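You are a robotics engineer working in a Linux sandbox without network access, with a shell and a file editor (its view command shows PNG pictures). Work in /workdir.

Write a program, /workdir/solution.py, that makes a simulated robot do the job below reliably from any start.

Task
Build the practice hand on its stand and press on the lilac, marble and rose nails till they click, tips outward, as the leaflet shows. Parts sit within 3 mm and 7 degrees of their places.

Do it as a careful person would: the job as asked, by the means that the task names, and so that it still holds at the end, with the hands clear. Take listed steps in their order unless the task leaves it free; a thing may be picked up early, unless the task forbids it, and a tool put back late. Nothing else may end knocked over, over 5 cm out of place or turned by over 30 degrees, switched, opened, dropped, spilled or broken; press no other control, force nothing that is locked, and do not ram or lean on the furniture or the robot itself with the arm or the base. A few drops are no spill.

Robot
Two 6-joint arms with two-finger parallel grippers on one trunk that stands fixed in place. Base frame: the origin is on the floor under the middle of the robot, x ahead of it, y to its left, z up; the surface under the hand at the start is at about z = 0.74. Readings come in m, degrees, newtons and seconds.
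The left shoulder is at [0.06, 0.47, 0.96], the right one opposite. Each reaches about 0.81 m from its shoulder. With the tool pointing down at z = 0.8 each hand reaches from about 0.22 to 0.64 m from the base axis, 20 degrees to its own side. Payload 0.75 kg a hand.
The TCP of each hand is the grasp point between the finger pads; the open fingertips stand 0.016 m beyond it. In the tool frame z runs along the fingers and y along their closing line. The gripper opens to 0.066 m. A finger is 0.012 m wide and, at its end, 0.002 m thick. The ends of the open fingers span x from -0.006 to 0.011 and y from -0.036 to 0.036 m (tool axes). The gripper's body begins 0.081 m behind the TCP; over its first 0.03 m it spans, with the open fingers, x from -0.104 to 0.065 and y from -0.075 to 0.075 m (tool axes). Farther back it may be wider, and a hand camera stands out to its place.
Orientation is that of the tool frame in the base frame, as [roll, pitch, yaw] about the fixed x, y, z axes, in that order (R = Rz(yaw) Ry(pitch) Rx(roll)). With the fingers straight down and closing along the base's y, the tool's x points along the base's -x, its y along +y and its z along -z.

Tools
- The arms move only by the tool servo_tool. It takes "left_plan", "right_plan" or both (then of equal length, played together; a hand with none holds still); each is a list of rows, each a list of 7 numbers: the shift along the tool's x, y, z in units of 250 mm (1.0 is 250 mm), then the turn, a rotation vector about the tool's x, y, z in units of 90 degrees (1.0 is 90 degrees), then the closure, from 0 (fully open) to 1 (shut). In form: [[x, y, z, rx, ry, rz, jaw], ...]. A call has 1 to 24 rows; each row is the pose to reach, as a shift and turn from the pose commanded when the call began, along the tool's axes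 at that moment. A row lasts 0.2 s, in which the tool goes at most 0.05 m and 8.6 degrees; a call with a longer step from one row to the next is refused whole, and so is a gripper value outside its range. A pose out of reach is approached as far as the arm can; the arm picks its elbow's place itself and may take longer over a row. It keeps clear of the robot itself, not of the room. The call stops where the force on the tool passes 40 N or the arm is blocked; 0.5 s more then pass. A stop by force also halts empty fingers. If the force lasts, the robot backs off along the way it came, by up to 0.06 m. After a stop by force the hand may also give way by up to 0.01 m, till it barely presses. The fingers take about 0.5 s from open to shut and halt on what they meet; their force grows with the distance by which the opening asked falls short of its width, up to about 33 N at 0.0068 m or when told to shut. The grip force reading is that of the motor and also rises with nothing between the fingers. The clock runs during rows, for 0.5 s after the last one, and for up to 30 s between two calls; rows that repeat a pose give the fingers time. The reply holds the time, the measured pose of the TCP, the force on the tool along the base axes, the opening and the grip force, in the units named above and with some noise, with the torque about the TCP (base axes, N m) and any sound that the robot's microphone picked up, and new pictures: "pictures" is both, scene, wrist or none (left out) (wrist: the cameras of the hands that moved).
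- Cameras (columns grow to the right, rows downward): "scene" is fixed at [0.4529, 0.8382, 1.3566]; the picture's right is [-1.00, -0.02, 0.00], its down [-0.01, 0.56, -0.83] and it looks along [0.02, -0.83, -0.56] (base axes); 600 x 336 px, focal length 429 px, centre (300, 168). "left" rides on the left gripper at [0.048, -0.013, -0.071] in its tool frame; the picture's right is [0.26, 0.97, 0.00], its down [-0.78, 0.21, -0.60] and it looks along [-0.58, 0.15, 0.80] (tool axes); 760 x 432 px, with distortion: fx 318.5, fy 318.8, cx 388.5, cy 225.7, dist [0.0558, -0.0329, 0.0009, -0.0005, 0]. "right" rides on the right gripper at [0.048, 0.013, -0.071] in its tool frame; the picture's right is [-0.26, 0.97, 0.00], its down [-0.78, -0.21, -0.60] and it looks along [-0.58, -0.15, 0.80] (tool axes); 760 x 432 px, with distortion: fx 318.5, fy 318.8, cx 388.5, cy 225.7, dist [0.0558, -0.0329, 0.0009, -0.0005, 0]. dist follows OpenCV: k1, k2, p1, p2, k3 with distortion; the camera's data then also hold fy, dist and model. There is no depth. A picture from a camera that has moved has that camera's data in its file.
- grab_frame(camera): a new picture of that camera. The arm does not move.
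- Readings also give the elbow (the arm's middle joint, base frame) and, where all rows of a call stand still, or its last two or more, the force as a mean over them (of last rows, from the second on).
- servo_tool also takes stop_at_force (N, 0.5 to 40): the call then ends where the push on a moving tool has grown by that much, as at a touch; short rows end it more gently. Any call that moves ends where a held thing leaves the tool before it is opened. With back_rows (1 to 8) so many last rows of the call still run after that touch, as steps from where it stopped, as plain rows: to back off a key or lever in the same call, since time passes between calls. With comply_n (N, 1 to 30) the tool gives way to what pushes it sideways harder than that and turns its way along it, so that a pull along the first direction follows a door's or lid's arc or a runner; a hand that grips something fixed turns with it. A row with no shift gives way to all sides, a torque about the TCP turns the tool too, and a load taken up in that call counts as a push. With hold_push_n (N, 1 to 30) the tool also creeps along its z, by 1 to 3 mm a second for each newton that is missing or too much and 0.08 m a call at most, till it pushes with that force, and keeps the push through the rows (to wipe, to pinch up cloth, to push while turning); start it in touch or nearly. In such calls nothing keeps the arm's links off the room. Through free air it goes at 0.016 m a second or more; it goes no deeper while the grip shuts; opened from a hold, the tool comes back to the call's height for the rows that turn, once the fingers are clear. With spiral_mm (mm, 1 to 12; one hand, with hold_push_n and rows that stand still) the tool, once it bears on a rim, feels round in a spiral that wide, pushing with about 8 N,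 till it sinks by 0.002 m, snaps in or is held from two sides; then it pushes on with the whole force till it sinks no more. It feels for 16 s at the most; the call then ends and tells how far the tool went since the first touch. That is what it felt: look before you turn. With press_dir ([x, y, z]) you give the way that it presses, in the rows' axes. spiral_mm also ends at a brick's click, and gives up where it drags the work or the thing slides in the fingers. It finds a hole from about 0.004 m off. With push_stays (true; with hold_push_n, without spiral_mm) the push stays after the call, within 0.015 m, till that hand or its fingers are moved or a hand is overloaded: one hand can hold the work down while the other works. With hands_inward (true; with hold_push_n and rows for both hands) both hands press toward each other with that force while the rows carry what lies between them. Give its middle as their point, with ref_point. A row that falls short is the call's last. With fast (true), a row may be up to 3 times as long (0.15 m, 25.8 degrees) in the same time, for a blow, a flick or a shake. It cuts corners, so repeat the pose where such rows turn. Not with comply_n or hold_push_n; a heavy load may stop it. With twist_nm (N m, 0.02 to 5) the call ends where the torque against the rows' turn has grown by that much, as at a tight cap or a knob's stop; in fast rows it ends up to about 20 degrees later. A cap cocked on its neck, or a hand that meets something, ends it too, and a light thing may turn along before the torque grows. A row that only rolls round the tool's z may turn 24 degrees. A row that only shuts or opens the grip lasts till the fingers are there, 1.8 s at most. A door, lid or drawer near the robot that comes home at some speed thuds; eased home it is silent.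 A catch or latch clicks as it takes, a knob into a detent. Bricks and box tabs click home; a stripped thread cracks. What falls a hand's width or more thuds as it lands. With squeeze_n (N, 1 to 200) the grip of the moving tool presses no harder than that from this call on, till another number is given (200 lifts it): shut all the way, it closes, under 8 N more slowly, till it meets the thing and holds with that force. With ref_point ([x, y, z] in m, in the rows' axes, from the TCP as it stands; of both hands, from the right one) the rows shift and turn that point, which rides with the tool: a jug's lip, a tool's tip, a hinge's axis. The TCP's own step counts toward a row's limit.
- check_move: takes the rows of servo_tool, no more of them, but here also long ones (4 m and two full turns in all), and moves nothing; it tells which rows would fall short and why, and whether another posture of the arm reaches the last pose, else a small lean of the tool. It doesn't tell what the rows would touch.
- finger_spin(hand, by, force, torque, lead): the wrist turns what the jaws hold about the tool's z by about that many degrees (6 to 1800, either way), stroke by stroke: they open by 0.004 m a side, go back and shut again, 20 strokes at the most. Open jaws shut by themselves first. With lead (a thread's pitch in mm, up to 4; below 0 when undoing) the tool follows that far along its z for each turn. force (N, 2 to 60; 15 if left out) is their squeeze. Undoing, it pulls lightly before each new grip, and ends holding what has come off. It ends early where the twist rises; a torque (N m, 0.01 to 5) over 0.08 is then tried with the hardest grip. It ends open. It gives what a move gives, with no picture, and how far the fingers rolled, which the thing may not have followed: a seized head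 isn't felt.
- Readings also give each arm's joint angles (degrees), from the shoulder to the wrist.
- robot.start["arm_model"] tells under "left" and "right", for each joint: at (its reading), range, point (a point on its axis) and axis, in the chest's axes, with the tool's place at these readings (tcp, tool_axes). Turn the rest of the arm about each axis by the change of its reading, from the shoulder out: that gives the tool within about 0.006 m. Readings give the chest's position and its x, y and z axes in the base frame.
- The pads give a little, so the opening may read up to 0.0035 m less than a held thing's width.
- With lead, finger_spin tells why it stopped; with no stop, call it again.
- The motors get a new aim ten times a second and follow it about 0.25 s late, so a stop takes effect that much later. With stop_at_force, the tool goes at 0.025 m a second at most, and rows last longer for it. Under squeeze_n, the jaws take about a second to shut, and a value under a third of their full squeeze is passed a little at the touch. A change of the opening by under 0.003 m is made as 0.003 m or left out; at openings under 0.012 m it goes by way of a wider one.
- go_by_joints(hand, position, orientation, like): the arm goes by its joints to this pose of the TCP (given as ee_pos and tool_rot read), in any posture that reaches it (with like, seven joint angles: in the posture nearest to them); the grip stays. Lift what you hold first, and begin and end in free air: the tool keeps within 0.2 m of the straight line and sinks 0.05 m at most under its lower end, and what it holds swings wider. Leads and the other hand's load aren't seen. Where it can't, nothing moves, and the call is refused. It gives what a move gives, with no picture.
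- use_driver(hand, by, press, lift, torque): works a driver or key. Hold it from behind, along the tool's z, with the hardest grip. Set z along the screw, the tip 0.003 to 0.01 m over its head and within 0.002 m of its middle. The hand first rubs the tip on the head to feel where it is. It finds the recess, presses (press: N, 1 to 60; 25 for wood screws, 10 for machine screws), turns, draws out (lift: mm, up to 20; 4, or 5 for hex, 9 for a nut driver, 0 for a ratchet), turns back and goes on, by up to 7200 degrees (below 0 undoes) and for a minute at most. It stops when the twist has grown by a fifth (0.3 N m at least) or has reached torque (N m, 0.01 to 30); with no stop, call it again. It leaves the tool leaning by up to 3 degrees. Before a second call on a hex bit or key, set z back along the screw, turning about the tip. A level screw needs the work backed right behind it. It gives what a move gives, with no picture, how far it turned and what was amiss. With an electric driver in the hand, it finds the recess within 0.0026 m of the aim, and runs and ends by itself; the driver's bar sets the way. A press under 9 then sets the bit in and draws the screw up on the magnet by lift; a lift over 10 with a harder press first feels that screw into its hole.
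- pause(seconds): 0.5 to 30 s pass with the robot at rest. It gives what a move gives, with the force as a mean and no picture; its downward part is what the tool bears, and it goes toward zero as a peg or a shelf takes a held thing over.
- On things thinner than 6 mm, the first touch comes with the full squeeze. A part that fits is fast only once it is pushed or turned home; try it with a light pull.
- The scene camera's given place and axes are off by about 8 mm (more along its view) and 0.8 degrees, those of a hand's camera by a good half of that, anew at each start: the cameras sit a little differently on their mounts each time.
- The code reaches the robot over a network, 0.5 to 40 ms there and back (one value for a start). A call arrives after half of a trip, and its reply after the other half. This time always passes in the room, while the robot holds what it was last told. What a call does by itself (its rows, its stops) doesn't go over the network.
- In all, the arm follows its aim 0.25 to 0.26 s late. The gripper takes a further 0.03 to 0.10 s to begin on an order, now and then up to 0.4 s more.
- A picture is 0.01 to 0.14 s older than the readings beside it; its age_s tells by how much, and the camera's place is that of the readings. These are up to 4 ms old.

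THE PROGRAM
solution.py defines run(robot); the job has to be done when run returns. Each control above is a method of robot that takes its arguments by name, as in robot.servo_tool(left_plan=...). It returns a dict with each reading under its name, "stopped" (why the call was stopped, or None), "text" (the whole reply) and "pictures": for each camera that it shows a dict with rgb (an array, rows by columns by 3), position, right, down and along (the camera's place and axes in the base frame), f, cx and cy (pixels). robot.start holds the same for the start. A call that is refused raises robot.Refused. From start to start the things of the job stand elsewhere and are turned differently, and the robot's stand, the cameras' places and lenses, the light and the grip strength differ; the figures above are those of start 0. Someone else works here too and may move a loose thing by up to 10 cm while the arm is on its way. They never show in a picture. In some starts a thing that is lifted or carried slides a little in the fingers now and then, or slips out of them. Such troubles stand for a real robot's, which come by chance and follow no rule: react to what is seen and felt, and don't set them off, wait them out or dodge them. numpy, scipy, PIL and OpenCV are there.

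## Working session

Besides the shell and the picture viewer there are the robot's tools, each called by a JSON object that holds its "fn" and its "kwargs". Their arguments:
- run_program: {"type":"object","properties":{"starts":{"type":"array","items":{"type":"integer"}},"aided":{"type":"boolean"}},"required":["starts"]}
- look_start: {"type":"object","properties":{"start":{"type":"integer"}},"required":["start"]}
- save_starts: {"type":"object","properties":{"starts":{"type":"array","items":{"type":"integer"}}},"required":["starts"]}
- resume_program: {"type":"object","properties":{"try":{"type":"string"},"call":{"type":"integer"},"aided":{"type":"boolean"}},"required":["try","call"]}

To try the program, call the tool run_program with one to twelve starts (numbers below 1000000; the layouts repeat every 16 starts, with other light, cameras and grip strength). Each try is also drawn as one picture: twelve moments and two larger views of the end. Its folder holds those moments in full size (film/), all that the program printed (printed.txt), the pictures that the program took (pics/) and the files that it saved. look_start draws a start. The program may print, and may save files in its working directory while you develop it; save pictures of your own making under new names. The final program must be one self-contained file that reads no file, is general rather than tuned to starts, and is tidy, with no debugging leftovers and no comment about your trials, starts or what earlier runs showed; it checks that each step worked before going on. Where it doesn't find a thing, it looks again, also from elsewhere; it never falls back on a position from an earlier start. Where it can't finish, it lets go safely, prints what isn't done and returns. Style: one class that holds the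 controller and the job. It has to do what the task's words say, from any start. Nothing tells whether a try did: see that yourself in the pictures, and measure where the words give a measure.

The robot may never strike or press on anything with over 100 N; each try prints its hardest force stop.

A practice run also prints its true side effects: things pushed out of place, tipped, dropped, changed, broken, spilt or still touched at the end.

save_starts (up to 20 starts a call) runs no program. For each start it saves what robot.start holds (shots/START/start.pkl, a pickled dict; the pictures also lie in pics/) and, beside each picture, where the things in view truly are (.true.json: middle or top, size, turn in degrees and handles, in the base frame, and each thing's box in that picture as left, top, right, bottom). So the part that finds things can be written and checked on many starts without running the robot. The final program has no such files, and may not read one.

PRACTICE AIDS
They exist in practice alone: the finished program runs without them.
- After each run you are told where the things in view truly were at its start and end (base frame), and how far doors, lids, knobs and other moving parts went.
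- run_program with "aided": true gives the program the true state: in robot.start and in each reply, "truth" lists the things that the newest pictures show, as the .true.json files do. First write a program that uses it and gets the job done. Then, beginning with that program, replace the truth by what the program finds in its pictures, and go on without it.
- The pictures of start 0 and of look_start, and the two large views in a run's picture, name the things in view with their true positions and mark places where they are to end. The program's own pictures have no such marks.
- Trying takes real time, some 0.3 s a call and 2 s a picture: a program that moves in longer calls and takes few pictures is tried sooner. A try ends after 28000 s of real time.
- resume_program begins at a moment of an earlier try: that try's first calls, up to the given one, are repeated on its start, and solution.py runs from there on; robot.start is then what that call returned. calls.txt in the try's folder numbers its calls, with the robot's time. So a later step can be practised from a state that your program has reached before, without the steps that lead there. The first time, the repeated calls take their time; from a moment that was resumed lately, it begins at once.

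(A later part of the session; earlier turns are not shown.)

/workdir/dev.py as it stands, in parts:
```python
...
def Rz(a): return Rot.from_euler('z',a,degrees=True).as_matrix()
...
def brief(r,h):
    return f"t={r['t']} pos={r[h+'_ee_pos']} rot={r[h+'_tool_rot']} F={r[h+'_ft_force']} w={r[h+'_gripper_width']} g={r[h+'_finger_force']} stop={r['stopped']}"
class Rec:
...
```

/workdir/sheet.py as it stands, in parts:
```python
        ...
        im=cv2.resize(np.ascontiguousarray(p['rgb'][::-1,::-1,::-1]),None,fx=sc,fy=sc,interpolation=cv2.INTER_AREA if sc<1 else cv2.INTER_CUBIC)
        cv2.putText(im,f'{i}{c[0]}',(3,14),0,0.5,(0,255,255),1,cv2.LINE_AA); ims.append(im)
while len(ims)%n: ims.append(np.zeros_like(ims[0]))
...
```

View /workdir/v/a.png

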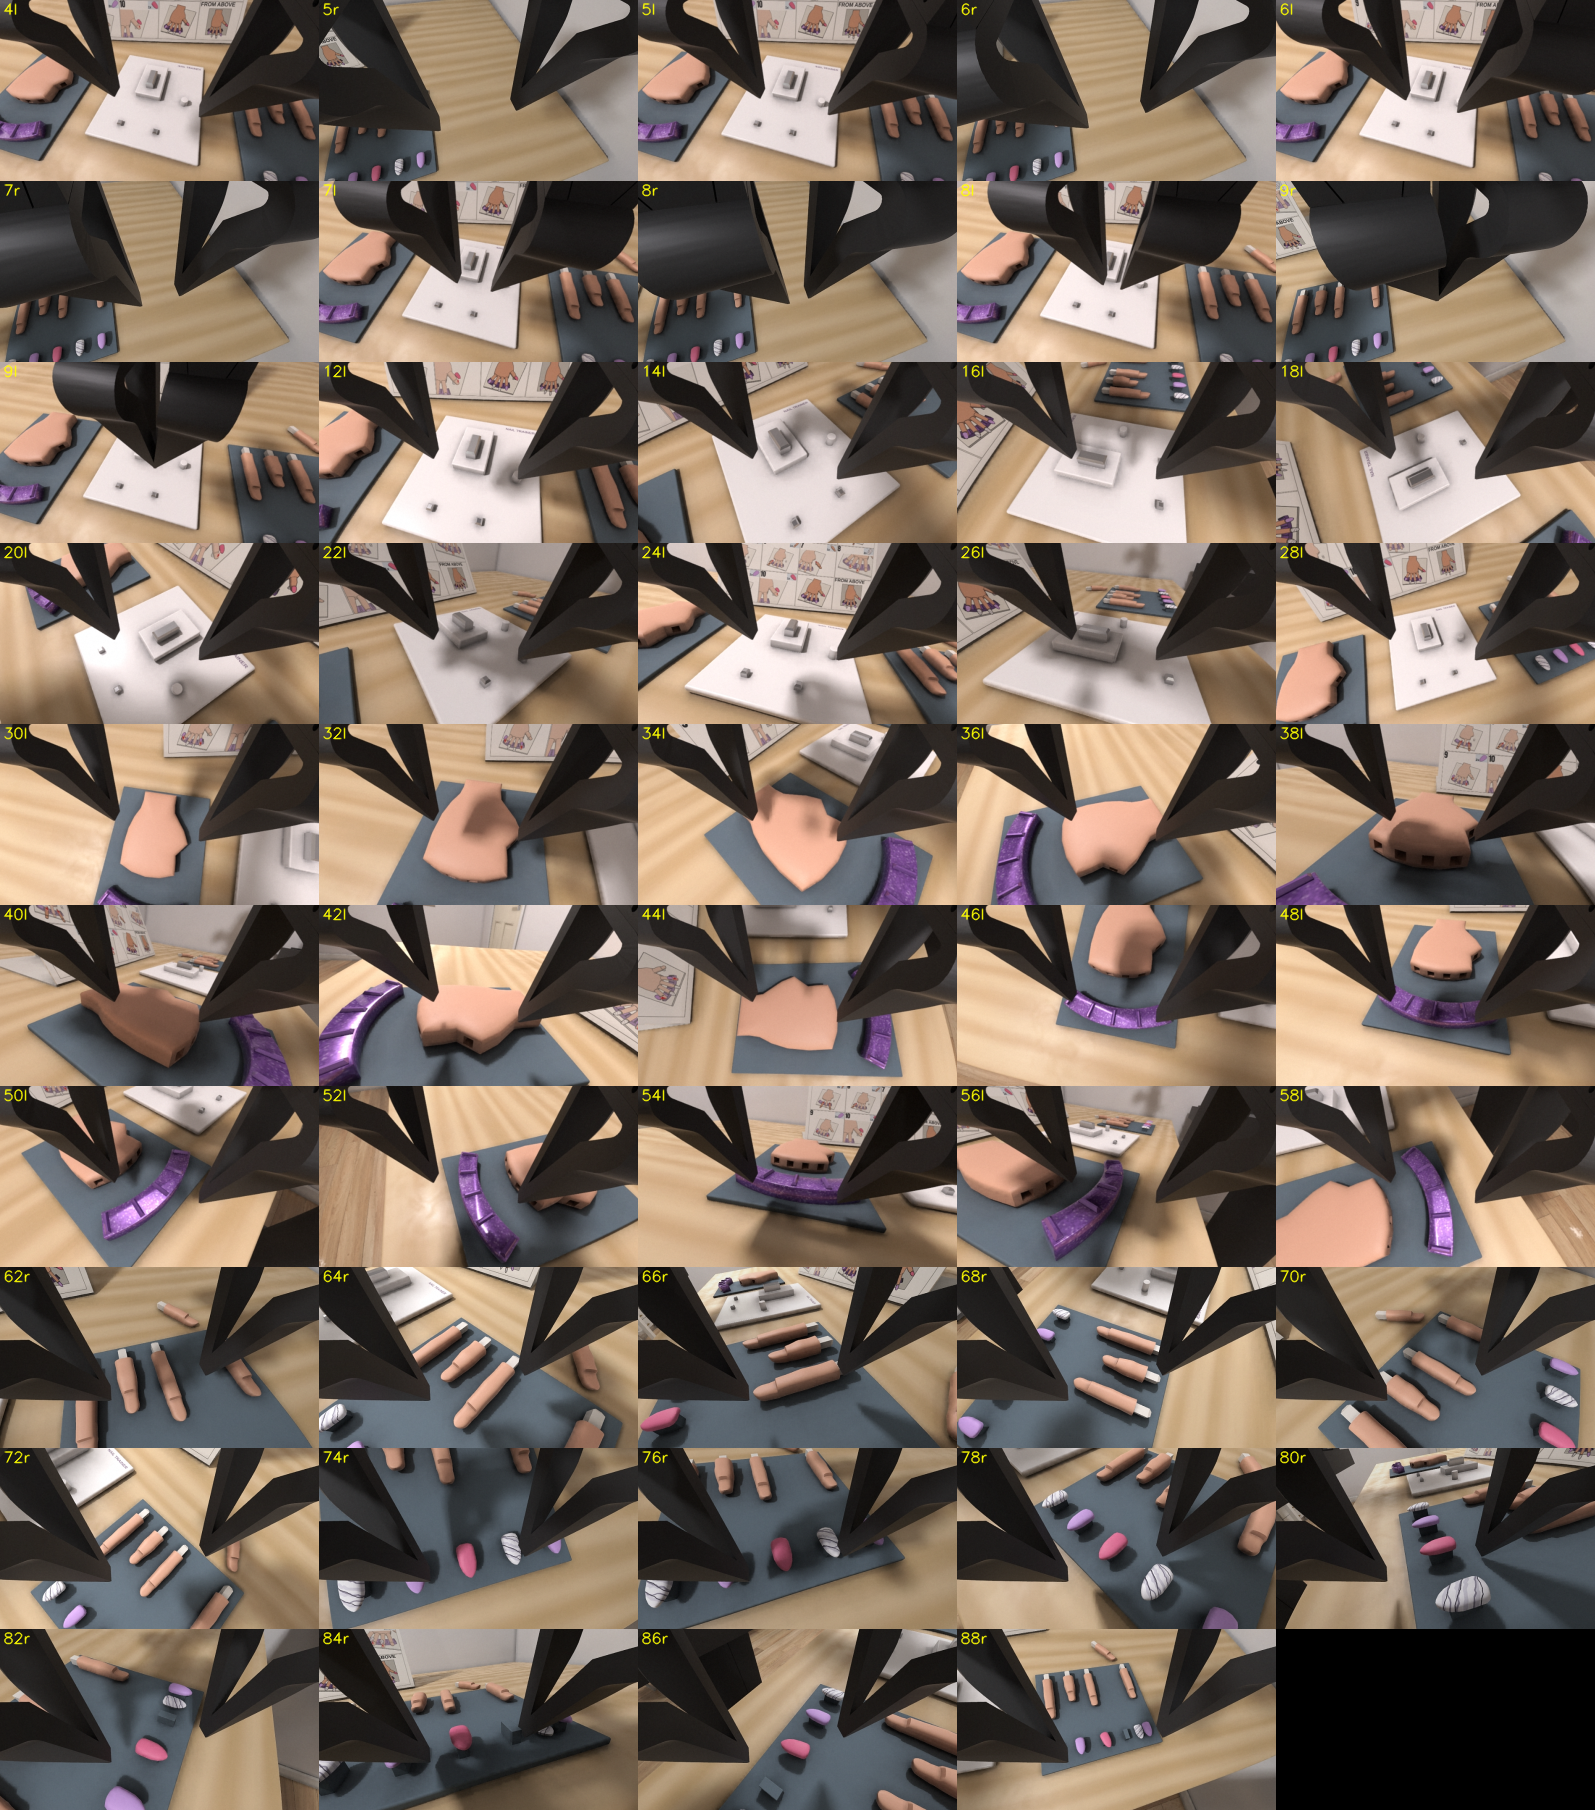

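```bash
cd /workdir && cat > cal.py <<'EOF'
"""Modelling helpers: undistorted views and camera poses from known rectangles."""
from dev import *
from scipy.optimize import least_squares
from scipy.ndimage import map_coordinates
np.set_printoptions(precision=4,suppress=True,linewidth=170)
def T_(R=np.eye(3),p=(0,0,0)):
    T=np.eye(4);T[:3,:3]=R;T[:3,3]=p;return T
def X(T,P): return np.asarray(P)@T[:3,:3].T+T[:3,3]
def ex(x): return T_(Rot.from_rotvec(x[3:6]).as_matrix(),x[:3])
def lg(T): return np.r_[T[:3,3],Rot.from_matrix(T[:3,:3]).as_rotvec()]
inv=np.linalg.inv
F,CX,CY=318.6,388.5,225.7
def und(p):
    K=np.array([[p['f'],0,p['cx']],[0,p['fy'],p['cy']],[0,0,1]]);K2=np.array([[F,0,CX],[0,F,CY],[0,0,1]])
    m=cv2.initUndistortRectifyMap(K,np.array(p['dist']),None,K2,(760,432),cv2.CV_32FC1)
    return cv2.remap(p['rgb'],m[0],m[1],cv2.INTER_CUBIC)
def camT(p): return T_(Rot.from_matrix(np.stack([p['right'],p['down'],p['along']],1)).as_matrix(),p['position'])
def proj(C,P):
    Q=X(inv(C),P);return Q[...,:2]/Q[...,2:]*F+[CX,CY]
def onz(C,uv,z):
    d=np.c_[(np.atleast_2d(uv)-[CX,CY])/F,np.ones(len(np.atleast_2d(uv)))]@C[:3,:3].T
    return C[:3,3]+d*((z-C[2,3])/d[:,2])[:,None]
def rect(T,sx,sy,z):
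    return X(T,[[-sx/2,-sy/2,z],[sx/2,-sy/2,z],[sx/2,sy/2,z],[-sx/2,sy/2,z]])
def draw(im,C,polys,sc=1,col=(0,255,0),closed=True,off=(0,0)):
    for P in polys:
        P=np.asarray(P)
        for a,b in zip(P,np.roll(P,-1,0)) if closed else zip(P[:-1],P[1:]):
            S=a+np.linspace(0,1,12)[:,None]*(b-a);S=S[X(inv(C),S)[:,2]>0.02]
            if len(S)>1: cv2.polylines(im,[np.round((((proj(C,S)-off+.5)*sc-.5)*16)).astype(np.int32)],False,col,1,cv2.LINE_AA,4)
def ortho(img,C,T,x0,x1,y0,y1,z,res):
    xs=np.arange(x0,x1,res);ys=np.arange(y1,y0,-res);G=np.stack(np.broadcast_arrays(xs[None],ys[:,None],z),-1)
    uv=proj(C,X(T,G)).astype(np.float32)
    return cv2.remap(img,uv[...,0],uv[...,1],cv2.INTER_CUBIC)
def grid(ims,n,fn='v/a.png'):
    ims=list(ims)
    while len(ims)%n: ims.append(np.zeros_like(ims[0]))
    cv2.imwrite(fn,np.vstack([np.hstack(ims[i:i+n]) for i in range(0,len(ims),n)])[...,::-1])
EOF
cat > an2.py <<'EOF'
from cal import *
L=pickle.load(open('runs/005_start15/log.pkl','rb'))
S=T_(Rz(-93),[0.479,0.081,0.74]);PB=T_(Rz(-90),[0.448,0.303,0.74]);FB=T_(Rz(-90),[0.445,-0.17,0.74])
ims=[]
for i in (4,14,16,24,28,30,44,58,62,68,72,88):
    p=list(L[i][2]['pictures'].values())[0];im=und(p);C=camT(p)
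    draw(im,C,[rect(S,.18,.2,.008),rect(PB,.16,.22,.006),rect(FB,.21,.2,.006)])
    ims.append(cv2.resize(im[::-1,::-1],None,fx=.65,fy=.65,interpolation=cv2.INTER_AREA))
grid(ims,3)
EOF
python3 an2.py
```

```text
(no output)
```

View /workdir/v/a.png

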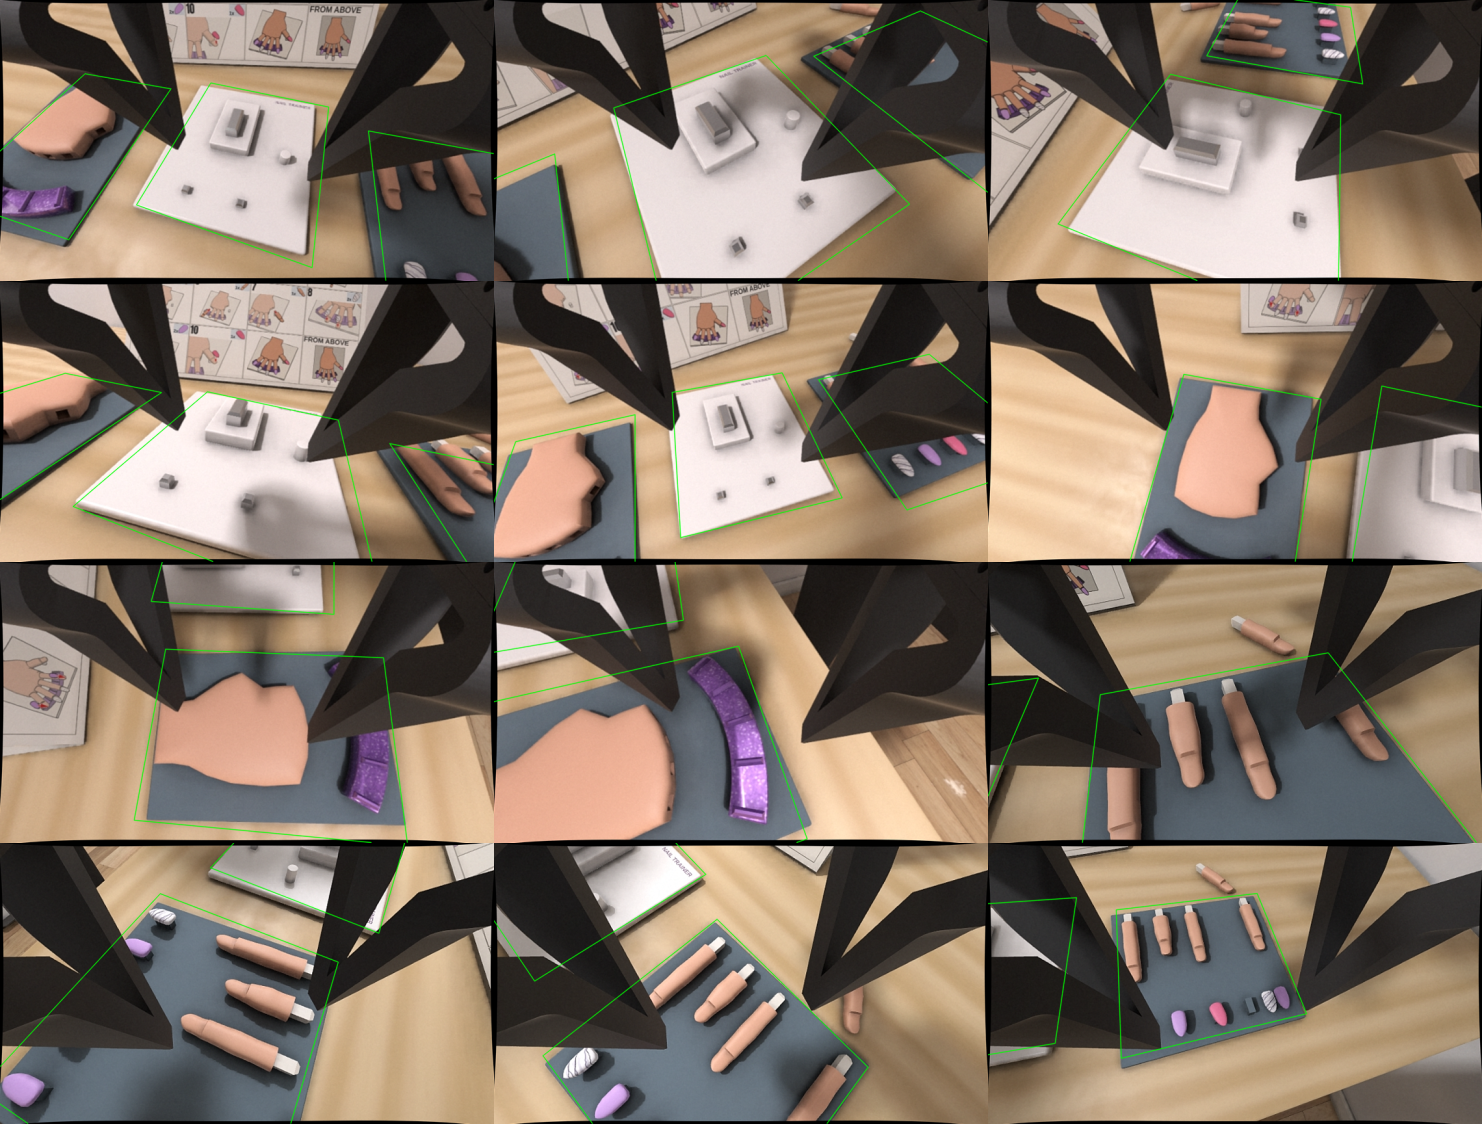

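```bash
cd /workdir && cat > an3.py <<'EOF'
from cal import *
def chroma(rgb,s=1.0):
    f=cv2.GaussianBlur(rgb.astype(np.float32),(0,0),s)+8
    l=np.log(f);return l[...,0]-l[...,1],l[...,2]-l[...,1],f.mean(2)
ims=[]
for i in range(16):
    d=pickle.load(open(f'shots/{i}/start.pkl','rb'))
    for c in ('left','right'):
        u,v,I=chroma(d['pictures'][c]['rgb']);m=I>70
        H=np.histogram2d(v[m],u[m],bins=(200,180),range=((-.7,.9),(-.45,.99)))[0][::-1]
        h=np.clip(np.log1p(H)/np.log(400)*255,0,255).astype(np.uint8);h=cv2.applyColorMap(h,cv2.COLORMAP_TURBO)[...,::-1].copy()
        cv2.line(h,(56,0),(56,199),(255,255,255));cv2.line(h,(0,112),(179,112),(255,255,255));cv2.putText(h,f'{i}{c[0]}',(3,12),0,.4,(255,255,255))
        ims.append(h)
grid(ims,8)
EOF
python3 an3.py
```

```text
(no output)
```

View /workdir/v/a.png

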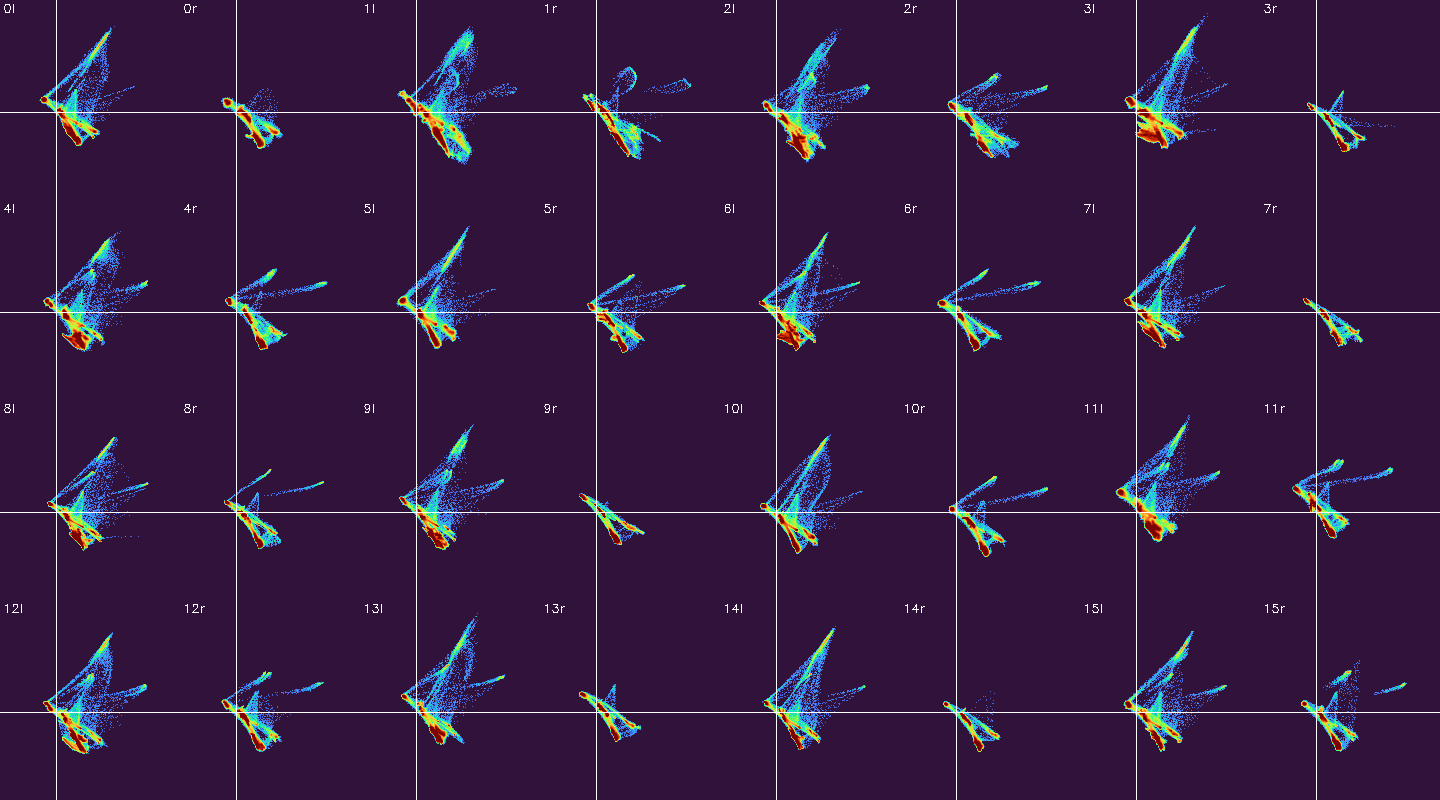

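```bash
cd /workdir && cat > an4.py <<'EOF'
from cal import *
L=pickle.load(open('runs/005_start15/log.pkl','rb'))
ims=[]
for i,c in ((4,'left'),(7,'left'),(88,'right'),(7,'right')):
    im=und(L[i][2]['pictures'][c]).astype(np.float32)
    im=(255*(np.clip(im,0,255)/255)**0.55).astype(np.uint8)
    print(i,c,L[i][2][c+'_gripper_width'])
    for x in range(0,760,50): cv2.putText(im,str(x),(x,10),0,.3,(0,0,255)); 
    for y in range(0,432,50): cv2.putText(im,str(y),(0,y),0,.3,(0,0,255))
    for x in range(0,760,50):
        for y in range(0,432,50): cv2.circle(im,(x,y),1,(255,0,0),-1)
    ims.append(im)
grid(ims,2)
print([L[i][2]['left_gripper_width'] for i in range(4,11)],[L[i][2]['right_gripper_width'] for i in range(4,11)])
EOF
python3 an4.py
```

```text
4 left 0.066
7 left 0.026
88 right 0.066
7 right 0.026
[0.066, 0.053, 0.04, 0.026, 0.013, 0.0, 0.066] [0.066, 0.053, 0.04, 0.026, 0.013, 0.0, 0.066]
```

View /workdir/v/a.png

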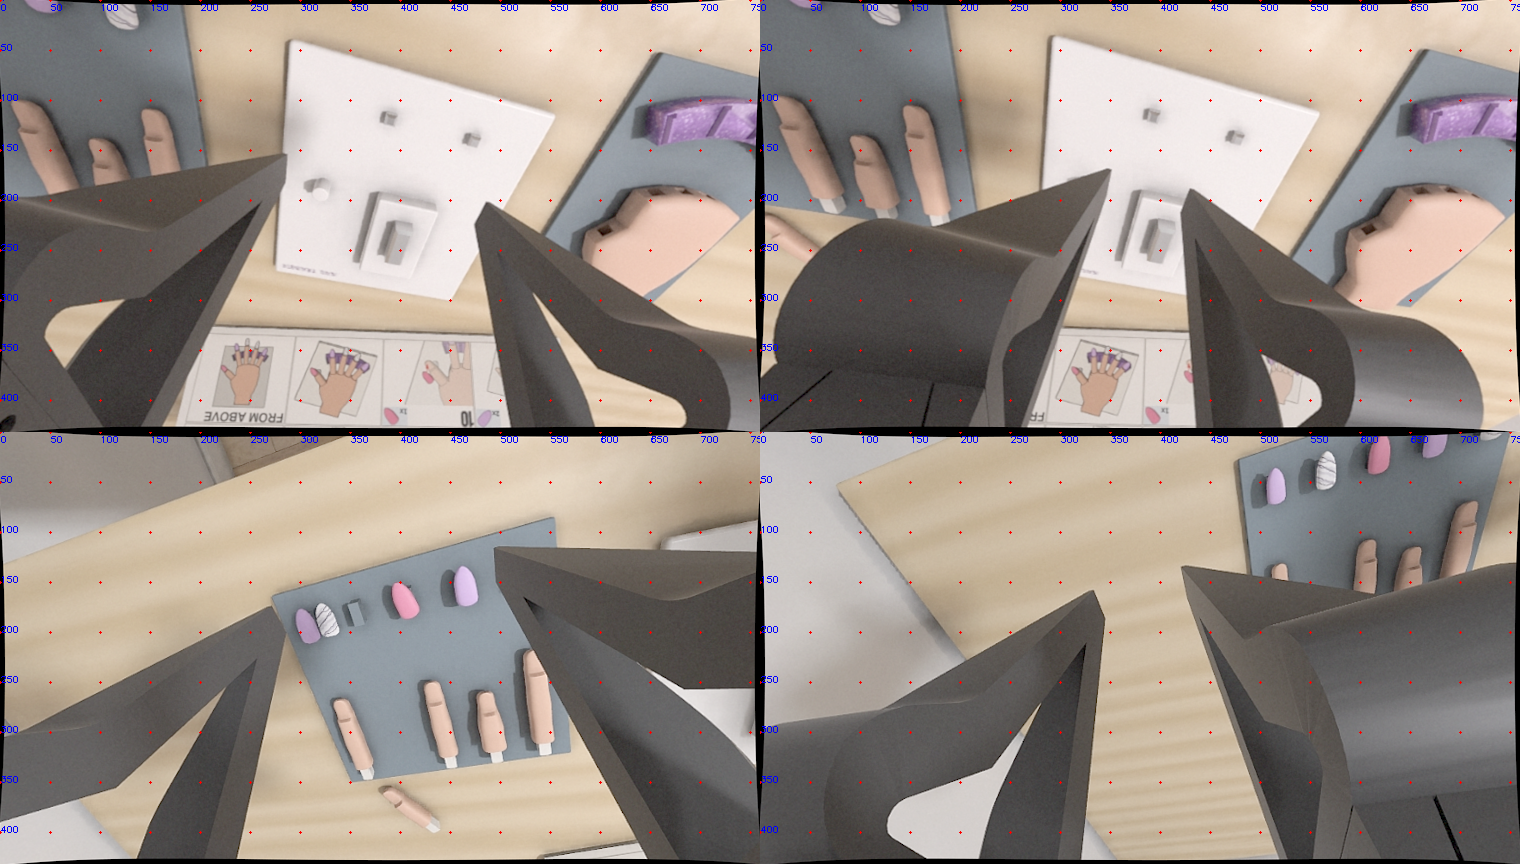

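```bash
cd /workdir && cat > core.py <<'EOF'
from types import SimpleNamespace as Bag

import cv2
import numpy as np
from numpy.linalg import inv, norm
from scipy.spatial import ConvexHull
from scipy.spatial.transform import Rotation
from scipy.special import expit

MM = 0.001


# ---------------------------------------------------------------- poses

def pose(place=(0, 0, 0), turn=None):
    T = np.eye(4)
    T[:3, 3] = place
    if turn is not None:
        T[:3, :3] = turn
    return T


def shift(x=0.0, y=0.0, z=0.0):
    return pose((x, y, z))


def spin(axis, degrees):
    return pose(turn=Rotation.from_euler(axis, degrees, degrees=True).as_matrix())


def from_twist(v):
    return pose(v[:3], Rotation.from_rotvec(v[3:]).as_matrix())


def to_twist(T):
    return np.r_[T[:3, 3], Rotation.from_matrix(T[:3, :3]).as_rotvec()]


def apply(T, points):
    return np.asarray(points) @ T[:3, :3].T + T[:3, 3]


def spread(mm, degrees):
    """Standard deviations of a twist from millimetres and degrees."""
    return np.r_[np.broadcast_to(mm, 3) * MM, np.radians(np.broadcast_to(degrees, 3))]


# ---------------------------------------------------------------- shapes

SKIN, WHITE, BOARD, PURPLE, ROSE, PALE, GREY, DARK, HIDDEN = range(9)


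def shape(*solids):
    """A body made of convex solids, each given as (corner points in mm, tone)."""
    planes, first, edges, normals, owner, corners = [], [], [], [], [], []
    for k, (points, _) in enumerate(solids):
        points = np.asarray(points, float)
        hull = ConvexHull(points)
        faces, face = np.unique(hull.equations.round(5), axis=0, return_inverse=True)
        face = face.ravel()
        for a, (triangle, others) in enumerate(zip(hull.simplices, hull.neighbors)):
            for j, b in enumerate(others):
                if a < b and face[a] != face[b]:
                    edges.append(points[np.delete(triangle, j)] * MM)
                    normals.append(faces[[face[a], face[b]], :3])
                    owner.append(k)
        first.append(sum(map(len, planes)))
        planes.append(faces * [1, 1, 1, MM])
        corners.append(points[hull.vertices] * MM)
    return Bag(planes=np.vstack(planes), first=np.array(first), edges=np.array(edges),
               normals=np.array(normals), owner=np.array(owner), corners=corners,
               middles=np.array([c.mean(0) for c in corners]), tones=np.array([s[1] for s in solids]))


def box(x, y, z):
    return np.array([(a, b, c) for a in x for b in y for c in z], float)


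def prism(outline, *heights):
    return np.array([(x, y, z) for x, y in outline for z in heights], float)


def cast(body, origin, rays):
    """Depth (in ray lengths) and tone of the first solid that each ray meets."""
    slope = rays.astype(np.float32) @ body.planes[:, :3].T.astype(np.float32)
    slope[slope == 0] = 1e-12
    t = (-(body.planes[:, :3] @ origin + body.planes[:, 3])).astype(np.float32) / slope
    enter = np.maximum.reduceat(np.where(slope < 0, t, -np.inf), body.first, axis=1)
    leave = np.minimum.reduceat(np.where(slope > 0, t, np.inf), body.first, axis=1)
    enter[(enter > leave) | (leave < 0)] = np.inf
    return enter.min(1), body.tones[enter.argmin(1)]


# ---------------------------------------------------------------- pictures

def project(view, points):
    """Pixels of points given in the camera frame; points out of sight fall far outside."""
    z = np.maximum(points[..., 2], 1e-4)
    x, y = points[..., 0] / z, points[..., 1] / z
    r = x * x + y * y
    k1, k2, p1, p2 = view.dist[:4]
    inner = np.minimum(r, 2.5)
    gain = 1 + k1 * inner + k2 * inner * inner
    u = x * gain + 2 * p1 * x * y * (r < 2.5) + p2 * (inner + 2 * x * x * (r < 2.5))
    v = y * gain + 2 * p2 * x * y * (r < 2.5) + p1 * (inner + 2 * y * y * (r < 2.5))
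    return np.stack([u, v], -1) * view.focal + view.centre


def sample(image, pixels):
    pixels = np.clip(pixels, -99, 9999).astype(np.float32)
    return cv2.remap(image, pixels[..., 0], pixels[..., 1], cv2.INTER_LINEAR, borderMode=cv2.BORDER_REPLICATE)


def in_frame(view, pixels, margin=3):
    return np.all((pixels > margin) & (pixels < np.array(view.rgb.shape[1::-1]) - 1 - margin), axis=-1)


def develop(picture, cast_uv=(0.0, 0.0)):
    """A picture with its lens data and, for each colour tone, a map of where it shows."""
    raw = picture['rgb'].astype(np.float32)
    log = np.log(cv2.GaussianBlur(raw, (0, 0), 1.0) + 8)
    u, v = log[..., 0] - log[..., 1] - cast_uv[0], log[..., 2] - log[..., 1] - cast_uv[1]
    light = log.mean(2)
    neutral = expit((v + 0.10) / 0.025) * expit((0.17 - u) / 0.03) * expit((0.07 - v + u) / 0.025)
    maps = {
        SKIN: expit((u + 0.72 * v - 0.11) / 0.022) * expit((0.02 - v) / 0.03) * expit((light - 3.7) / 0.12),
        WHITE: neutral * expit((light - 4.45) / 0.12),
        BOARD: expit((v - u - 0.07) / 0.03) * expit((0.03 - u) / 0.02),
        PURPLE: expit((u + v - 0.26) / 0.06) * expit((v - 0.5 * u - 0.02) / 0.04) * expit((u - 0.06) / 0.03),
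        ROSE: expit((u + v - 0.42) / 0.06) * expit((0.5 * u - v) / 0.04),
        PALE: neutral * expit((light - 4.3) / 0.12),
    }
    return Bag(rgb=cv2.GaussianBlur(raw, (0, 0), 0.7), light=light, u=u, v=v, maps=maps,
               focal=np.array([picture['f'], picture.get('fy', picture['f'])]),
               centre=np.array([picture['cx'], picture['cy']]), dist=np.asarray(picture.get('dist', np.zeros(5))))


def outline(view, body, T, scene, gap=4.0):
    """Visible outline points of a body at T in the camera frame; scene lists (body, T) of all that may hide them."""
    eye = inv(T)[:3, 3]
    facing = np.einsum('efk,ek->ef', body.normals, eye - body.edges[:, 0]) > 0
    rim = (facing[:, 0] != facing[:, 1]) & (body.tones[body.owner] != HIDDEN)
    ends, owner = body.edges[rim], body.owner[rim]
    seen = apply(T, ends)
    length = norm(np.diff(seen[..., :2] / np.maximum(seen[..., 2:], 0.03), axis=1)[:, 0], axis=1) * view.focal[0]
    total = np.r_[0, np.cumsum(np.minimum(length, 1500))]
    at = np.arange(gap / 2, total[-1], gap)
    e = np.searchsorted(total, at, side='right') - 1
    along = ends[e, 1] - ends[e, 0]
    points = ends[e, 0] + along * ((at - total[e]) / np.diff(total)[e])[:, None]
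    out = np.cross(along, points - eye)
    out *= (np.sign(np.sum(out * (points - body.middles[owner[e]]), 1)) / norm(out, axis=1))[:, None]
    here = apply(T, points)
    pixels = project(view, here)
    keep = in_frame(view, pixels) & (here[:, 2] > 0.02)
    points, out, along, here, pixels, tone = (a[keep] for a in (points, out, along, here, pixels, body.tones[owner[e]]))
    rays = apply(T, points + 0.25 * MM * out)
    depth, behind = np.full(len(rays), np.inf), np.full(len(rays), -1)
    for other, U in scene:
        back = inv(U)
        t, what = cast(other, back[:3, 3], rays @ back[:3, :3].T)
        behind = np.where(t < depth, what, behind)
        depth = np.minimum(t, depth)
    keep = ((depth - 1) * norm(rays, axis=1) > -1.5 * MM) & (behind != tone) & (behind != HIDDEN)
    tangent = project(view, apply(T, points + 1e-4 * along / norm(along, axis=1)[:, None])) - pixels
    normal = tangent[:, ::-1] * [1, -1] / np.maximum(norm(tangent, axis=1), 1e-9)[:, None]
    normal *= np.sign(np.sum(normal * (project(view, rays) - pixels), 1))[:, None]
    return Bag(points=points[keep], pixels=pixels[keep], normal=normal[keep], tone=tone[keep], behind=behind[keep])


def find_edges(view, rim, reach):
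    """For each outline point the edges met along its normal: offsets in pixels and how well each fits its tone."""
    steps = np.arange(-reach - 4, reach + 5)
    line = rim.pixels[:, None] + steps[None, :, None] * rim.normal[:, None]
    side = rim.normal[:, None, ::-1] * [1.3, -1.3]
    rgb = (sample(view.rgb, line - side) + sample(view.rgb, line) + sample(view.rgb, line + side)) / 3
    n = len(steps)

    def window(a, start):
        return sum(a[:, 4 + k:n - 4 + k] for k in range(start, start + 3)) / 3

    fit = np.zeros((len(line), n - 8))
    light = np.log(rgb.mean(2) + 8)
    darker = window(light, 1) - window(light, -3)
    for tone in np.unique(rim.tone):
        rows = rim.tone == tone
        if tone in view.maps:
            member = sample(view.maps[tone], line[rows])
            inside = (window(member, -4) + window(member, -3)) / 2
            outside = (window(member, 1) + window(member, 2)) / 2
            fit[rows] = np.clip(1.4 * (inside - outside), 0, 1) ** 2
        else:
            fit[rows] = np.clip(darker[rows] / (0.15 if tone == GREY else 0.5), 0, 1) ** 2
    slope = norm(rgb[:, 2:] - rgb[:, :-2], axis=2)
    before, peak, after = slope[:, 2:-4], slope[:, 3:-3], slope[:, 4:-2]
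    offset = steps[4:-4] + np.clip(0.5 * (before - after) / np.minimum(before - 2 * peak + after, -1e-6), -0.5, 0.5)
    strongest = cv2.dilate(peak, np.ones((1, 7), np.uint8))
    fit *= (peak >= before) & (peak > after) & in_frame(view, line[:, 4:-4], 2)
    return offset, fit * (peak / np.maximum(strongest, 1e-6)) ** 2 * peak / (peak + 8)
EOF
cat > fitdev.py <<'EOF'
"""General (slow, numeric) multi-view fitting for building the models."""
from cal import *
import core as c
from core import shape,box,prism,outline,find_edges,project,apply,Bag,SKIN,WHITE,BOARD,PURPLE,ROSE,PALE,GREY,DARK,HIDDEN,shift,spin,from_twist,to_twist,spread
def soft(off,fit,pred,sig):
    w=fit*np.exp(-0.5*((off-pred[:,None])/sig)**2)
    s=w.sum(1); return (w*off).sum(1)/np.maximum(s,1e-9), s/(s+0.12)
def refine_cam(view,C,world,extra=(),prior=spread(10,4),reaches=(30,14,6,4),C0=None,gap=5):
    """world: (body,T,track); extra: occluders in the camera frame"""
    C0=C if C0 is None else C0
    for L in reaches:
        scene=[(b,inv(C)@T) for b,T,_ in world]+list(extra)
        Js=[];O=[];Fi=[]
        for b,T,tr in world:
            if not tr: continue
            r=outline(view,b,inv(C)@T,scene,gap)
            if len(r.points)==0: continue
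            o,f=find_edges(view,r,L);P=apply(inv(C)@T,r.points)
            J=np.stack([((project(view,apply(from_twist(-e*1e-5),P))-r.pixels)*r.normal).sum(1)/1e-5 for e in np.eye(6)],1)
            Js.append(J);O.append(o);Fi.append(f)
        J=np.vstack(Js);O=np.vstack(O);Fi=np.vstack(Fi);x=np.zeros(6);x0=to_twist(inv(C0)@C)
        for sig in np.geomspace(L/2,max(.8,L/8),6):
            d,w=soft(O,Fi,J@x,sig);W=w/(sig**2*4)
            H=J.T@(J*W[:,None])+np.diag(prior**-2.);x=np.linalg.solve(H,J.T@(W*d)-x0/prior**2)
        C=C@from_twist(x)
    res=d-J@x
    return C,Bag(n=len(w),hit=w.mean(),rms=np.sqrt((w*res**2).sum()/w.sum()),sd=np.sqrt(np.diag(inv(H))))
def overlay(view,scene,sc=1,crop=None,gamma=1,rot=True,gap=2.5,edges=False):
    im=np.clip(view.rgb,0,255);im=(255*(im/255)**gamma).astype(np.uint8)
    x0,y0,x1,y1=crop or (0,0,im.shape[1],im.shape[0])
    im=cv2.warpAffine(im,np.array([[1/sc,0,x0+.5/sc-.5],[0,1/sc,y0+.5/sc-.5]]),(int((x1-x0)*sc),int((y1-y0)*sc)),flags=cv2.INTER_CUBIC|cv2.WARP_INVERSE_MAP)
    for b,T in scene:
        r=outline(view,b,T,scene,gap)
        for p in r.pixels:
            q=np.round((p-[x0,y0]+.5)*sc-.5).astype(int)
            if 0<=q[0]<im.shape[1] and 0<=q[1]<im.shape[0]: im[q[1]:q[1]+1+(sc>2),q[0]:q[0]+1+(sc>2)]=(0,255,0)
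    return np.ascontiguousarray(im[::-1,::-1]) if rot else im
MOUNT={h:T_(Rot.from_matrix(np.array([[.2564*s,.9666,0],[-.7757,.2058*s,-.5967],[-.5765,.1529*s,.8026]]).T).as_matrix(),[.0483,-.0126*s,-.0708]) for h,s in (('left',1),('right',-1))}
EOF
cat > an5.py <<'EOF'
from fitdev import *
L=pickle.load(open('runs/005_start15/log.pkl','rb'))
def bp(h,uv,y):
    M=MOUNT[h];d=M[:3,:3]@np.r_[(np.array(uv)-[CX,CY])/F,1];return (M[:3,3]+d*(y-M[1,3])/d[1])*1000
def tri(h,uv1,uv2,dy):
    M=MOUNT[h];d1,d2=[M[:3,:3]@np.r_[(np.array(u)-[CX,CY])/F,1] for u in (uv1,uv2)]
    t=np.linalg.lstsq(np.c_[d1,-d2],[0,dy,0],rcond=None)[0];return (M[:3,3]+d1*t[0])*1000
for n,a,b,s in (('A-',(286,155),(350,170),-1),('B-',(285,180),(349,193),-1),('apex-',(262,202),(333,215),-1),('A+',(487,202),(430,189),1),('B+',(475,224),(421,212),1),('apex+',(500,250),(435,237),1)):
    print('left',n,tri('left',a,b,.02*s))
for n,a,b,s in (('A+',(494,116),(422,135),1),('B+',(496,141),(426,159),1),('apex+',(525,166),(440,186),1),('A-',(272,174),(333,158),-1),('B-',(286,198),(344,187),-1),('apex-',(256,226),(325,212),-1)):
    print('right',n,tri('right',a,b,.02*s))
print(tri('left',(147,428),(268,428),-.02))
EOF
python3 an5.py
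```

```text
left A- [  0.5243 -32.5832  20.9248]
left B- [ -5.7495 -31.3741  16.6933]
left apex- [ -7.3161 -34.6539   5.0844]
left A+ [ 1.689  33.6734 18.9922]
left B+ [-8.143  33.8981 19.6386]
left apex+ [-2.3642 34.4318 -0.5578]
right A+ [14.0712 33.252  16.6719]
right B+ [ 7.4873 32.9568 15.0538]
right apex+ [ 8.1594 34.8344 -2.9732]
right A- [ 13.3327 -33.7296  17.2948]
right B- [  3.5709 -34.155   18.7689]
right apex- [  7.4038 -35.6284  -1.1215]
[-21.1019 -37.2647 -47.5247]
```

```bash
cd /workdir && cat > an6.py <<'EOF'
from fitdev import *
L=pickle.load(open('runs/005_start15/log.pkl','rb'))
def jaw(p,s):
    xa,xb,zt,tt,xn,tn,xf,tf=p
    pts=np.array([(xa,0,zt),(xb,0,zt),(xa,tt,zt),(xb,tt,zt),(xn,0,-24),(xn,tn,-24),(xf,0,-24),(xf,tf,-24)],float)
    lower=np.array([(xn+.5,0,-22),(xn+.5,tn+1,-22),(xf,0,-22),(xf,tf,-22),(xn+14,0,-40),(xn+14,36,-40),(2*xf-xb,0,-64),(2*xf-xb,30,-64),(xn+14,0,-64),(xn+14,36,-64)],float)
    return shape((pts*[1,s,1],DARK),(lower*[1,s,1],HIDDEN))
def bodies(p,w): return [(jaw(p,s),shift(y=s*w/2),True) for s in (1,-1)]
groups=[]
for h in ('left','right'):
    groups.append((h,[(c.develop(L[i][2]['pictures'][h]),L[i][2][h+'_gripper_width']) for i in ((4,5,6,7) if h=='left' else (88,5,6,7))]))
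for i in range(16):
    d=pickle.load(open(f'shots/{i}/start.pkl','rb'))
    for h in ('left','right'): groups.append((h,[(c.develop(d['pictures'][h]),0.066)]))
if __name__=='__main__':
    p=np.array([7,-1.5,17,1,16,12,-10,10.])
    ims=[]
    for h,vs in groups[:6]:
        for v,w in vs[::3]:
            B=bodies(p,w);C,q=refine_cam(v,MOUNT[h],B,prior=spread(4,.5),reaches=(45,30,14,6,4))
            print(h,to_twist(inv(MOUNT[h])@C)*([1000]*3+[57.3]*3),q.hit,q.rms)
            ims.append(overlay(v,[(b,inv(C)@T) for b,T,_ in B],1,gamma=.6,rot=False))
    grid(ims[:6],2)
EOF
python3 an6.py
```

```text
left [ 1.9466  1.2786 -7.7372  1.3824 -0.3657  0.0649] 0.6498483520437579 0.7291954568914225
left [ 0.3243 -1.5757  3.2927  1.0029  0.8047  0.7259] 0.5284361882803563 0.808060422391101
right [0.4485 7.369  2.4331 0.5418 0.4721 0.2912] 0.752940820369218 0.5658802785592894
right [ 2.2745  6.1749  4.1426  0.3983 -0.1285 -0.2574] 0.6537860223969164 0.7180806043843541
left [-1.0304  4.1706  0.0411  1.0006 -0.6736  0.1425] 0.7019351192576564 0.6175354942210259
right [-1.776   1.657  -5.0391  1.4896  0.401  -0.0685] 0.71332615268615 0.6934525034404123
left [-6.5584  1.5708 -0.6894  1.0919 -0.8415  0.1917] 0.6663276774249266 0.7197251950024097
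right [-2.1923  4.9104 -4.8722  1.124   0.5577  0.4898] 0.6853326656675237 0.582538561005878
```

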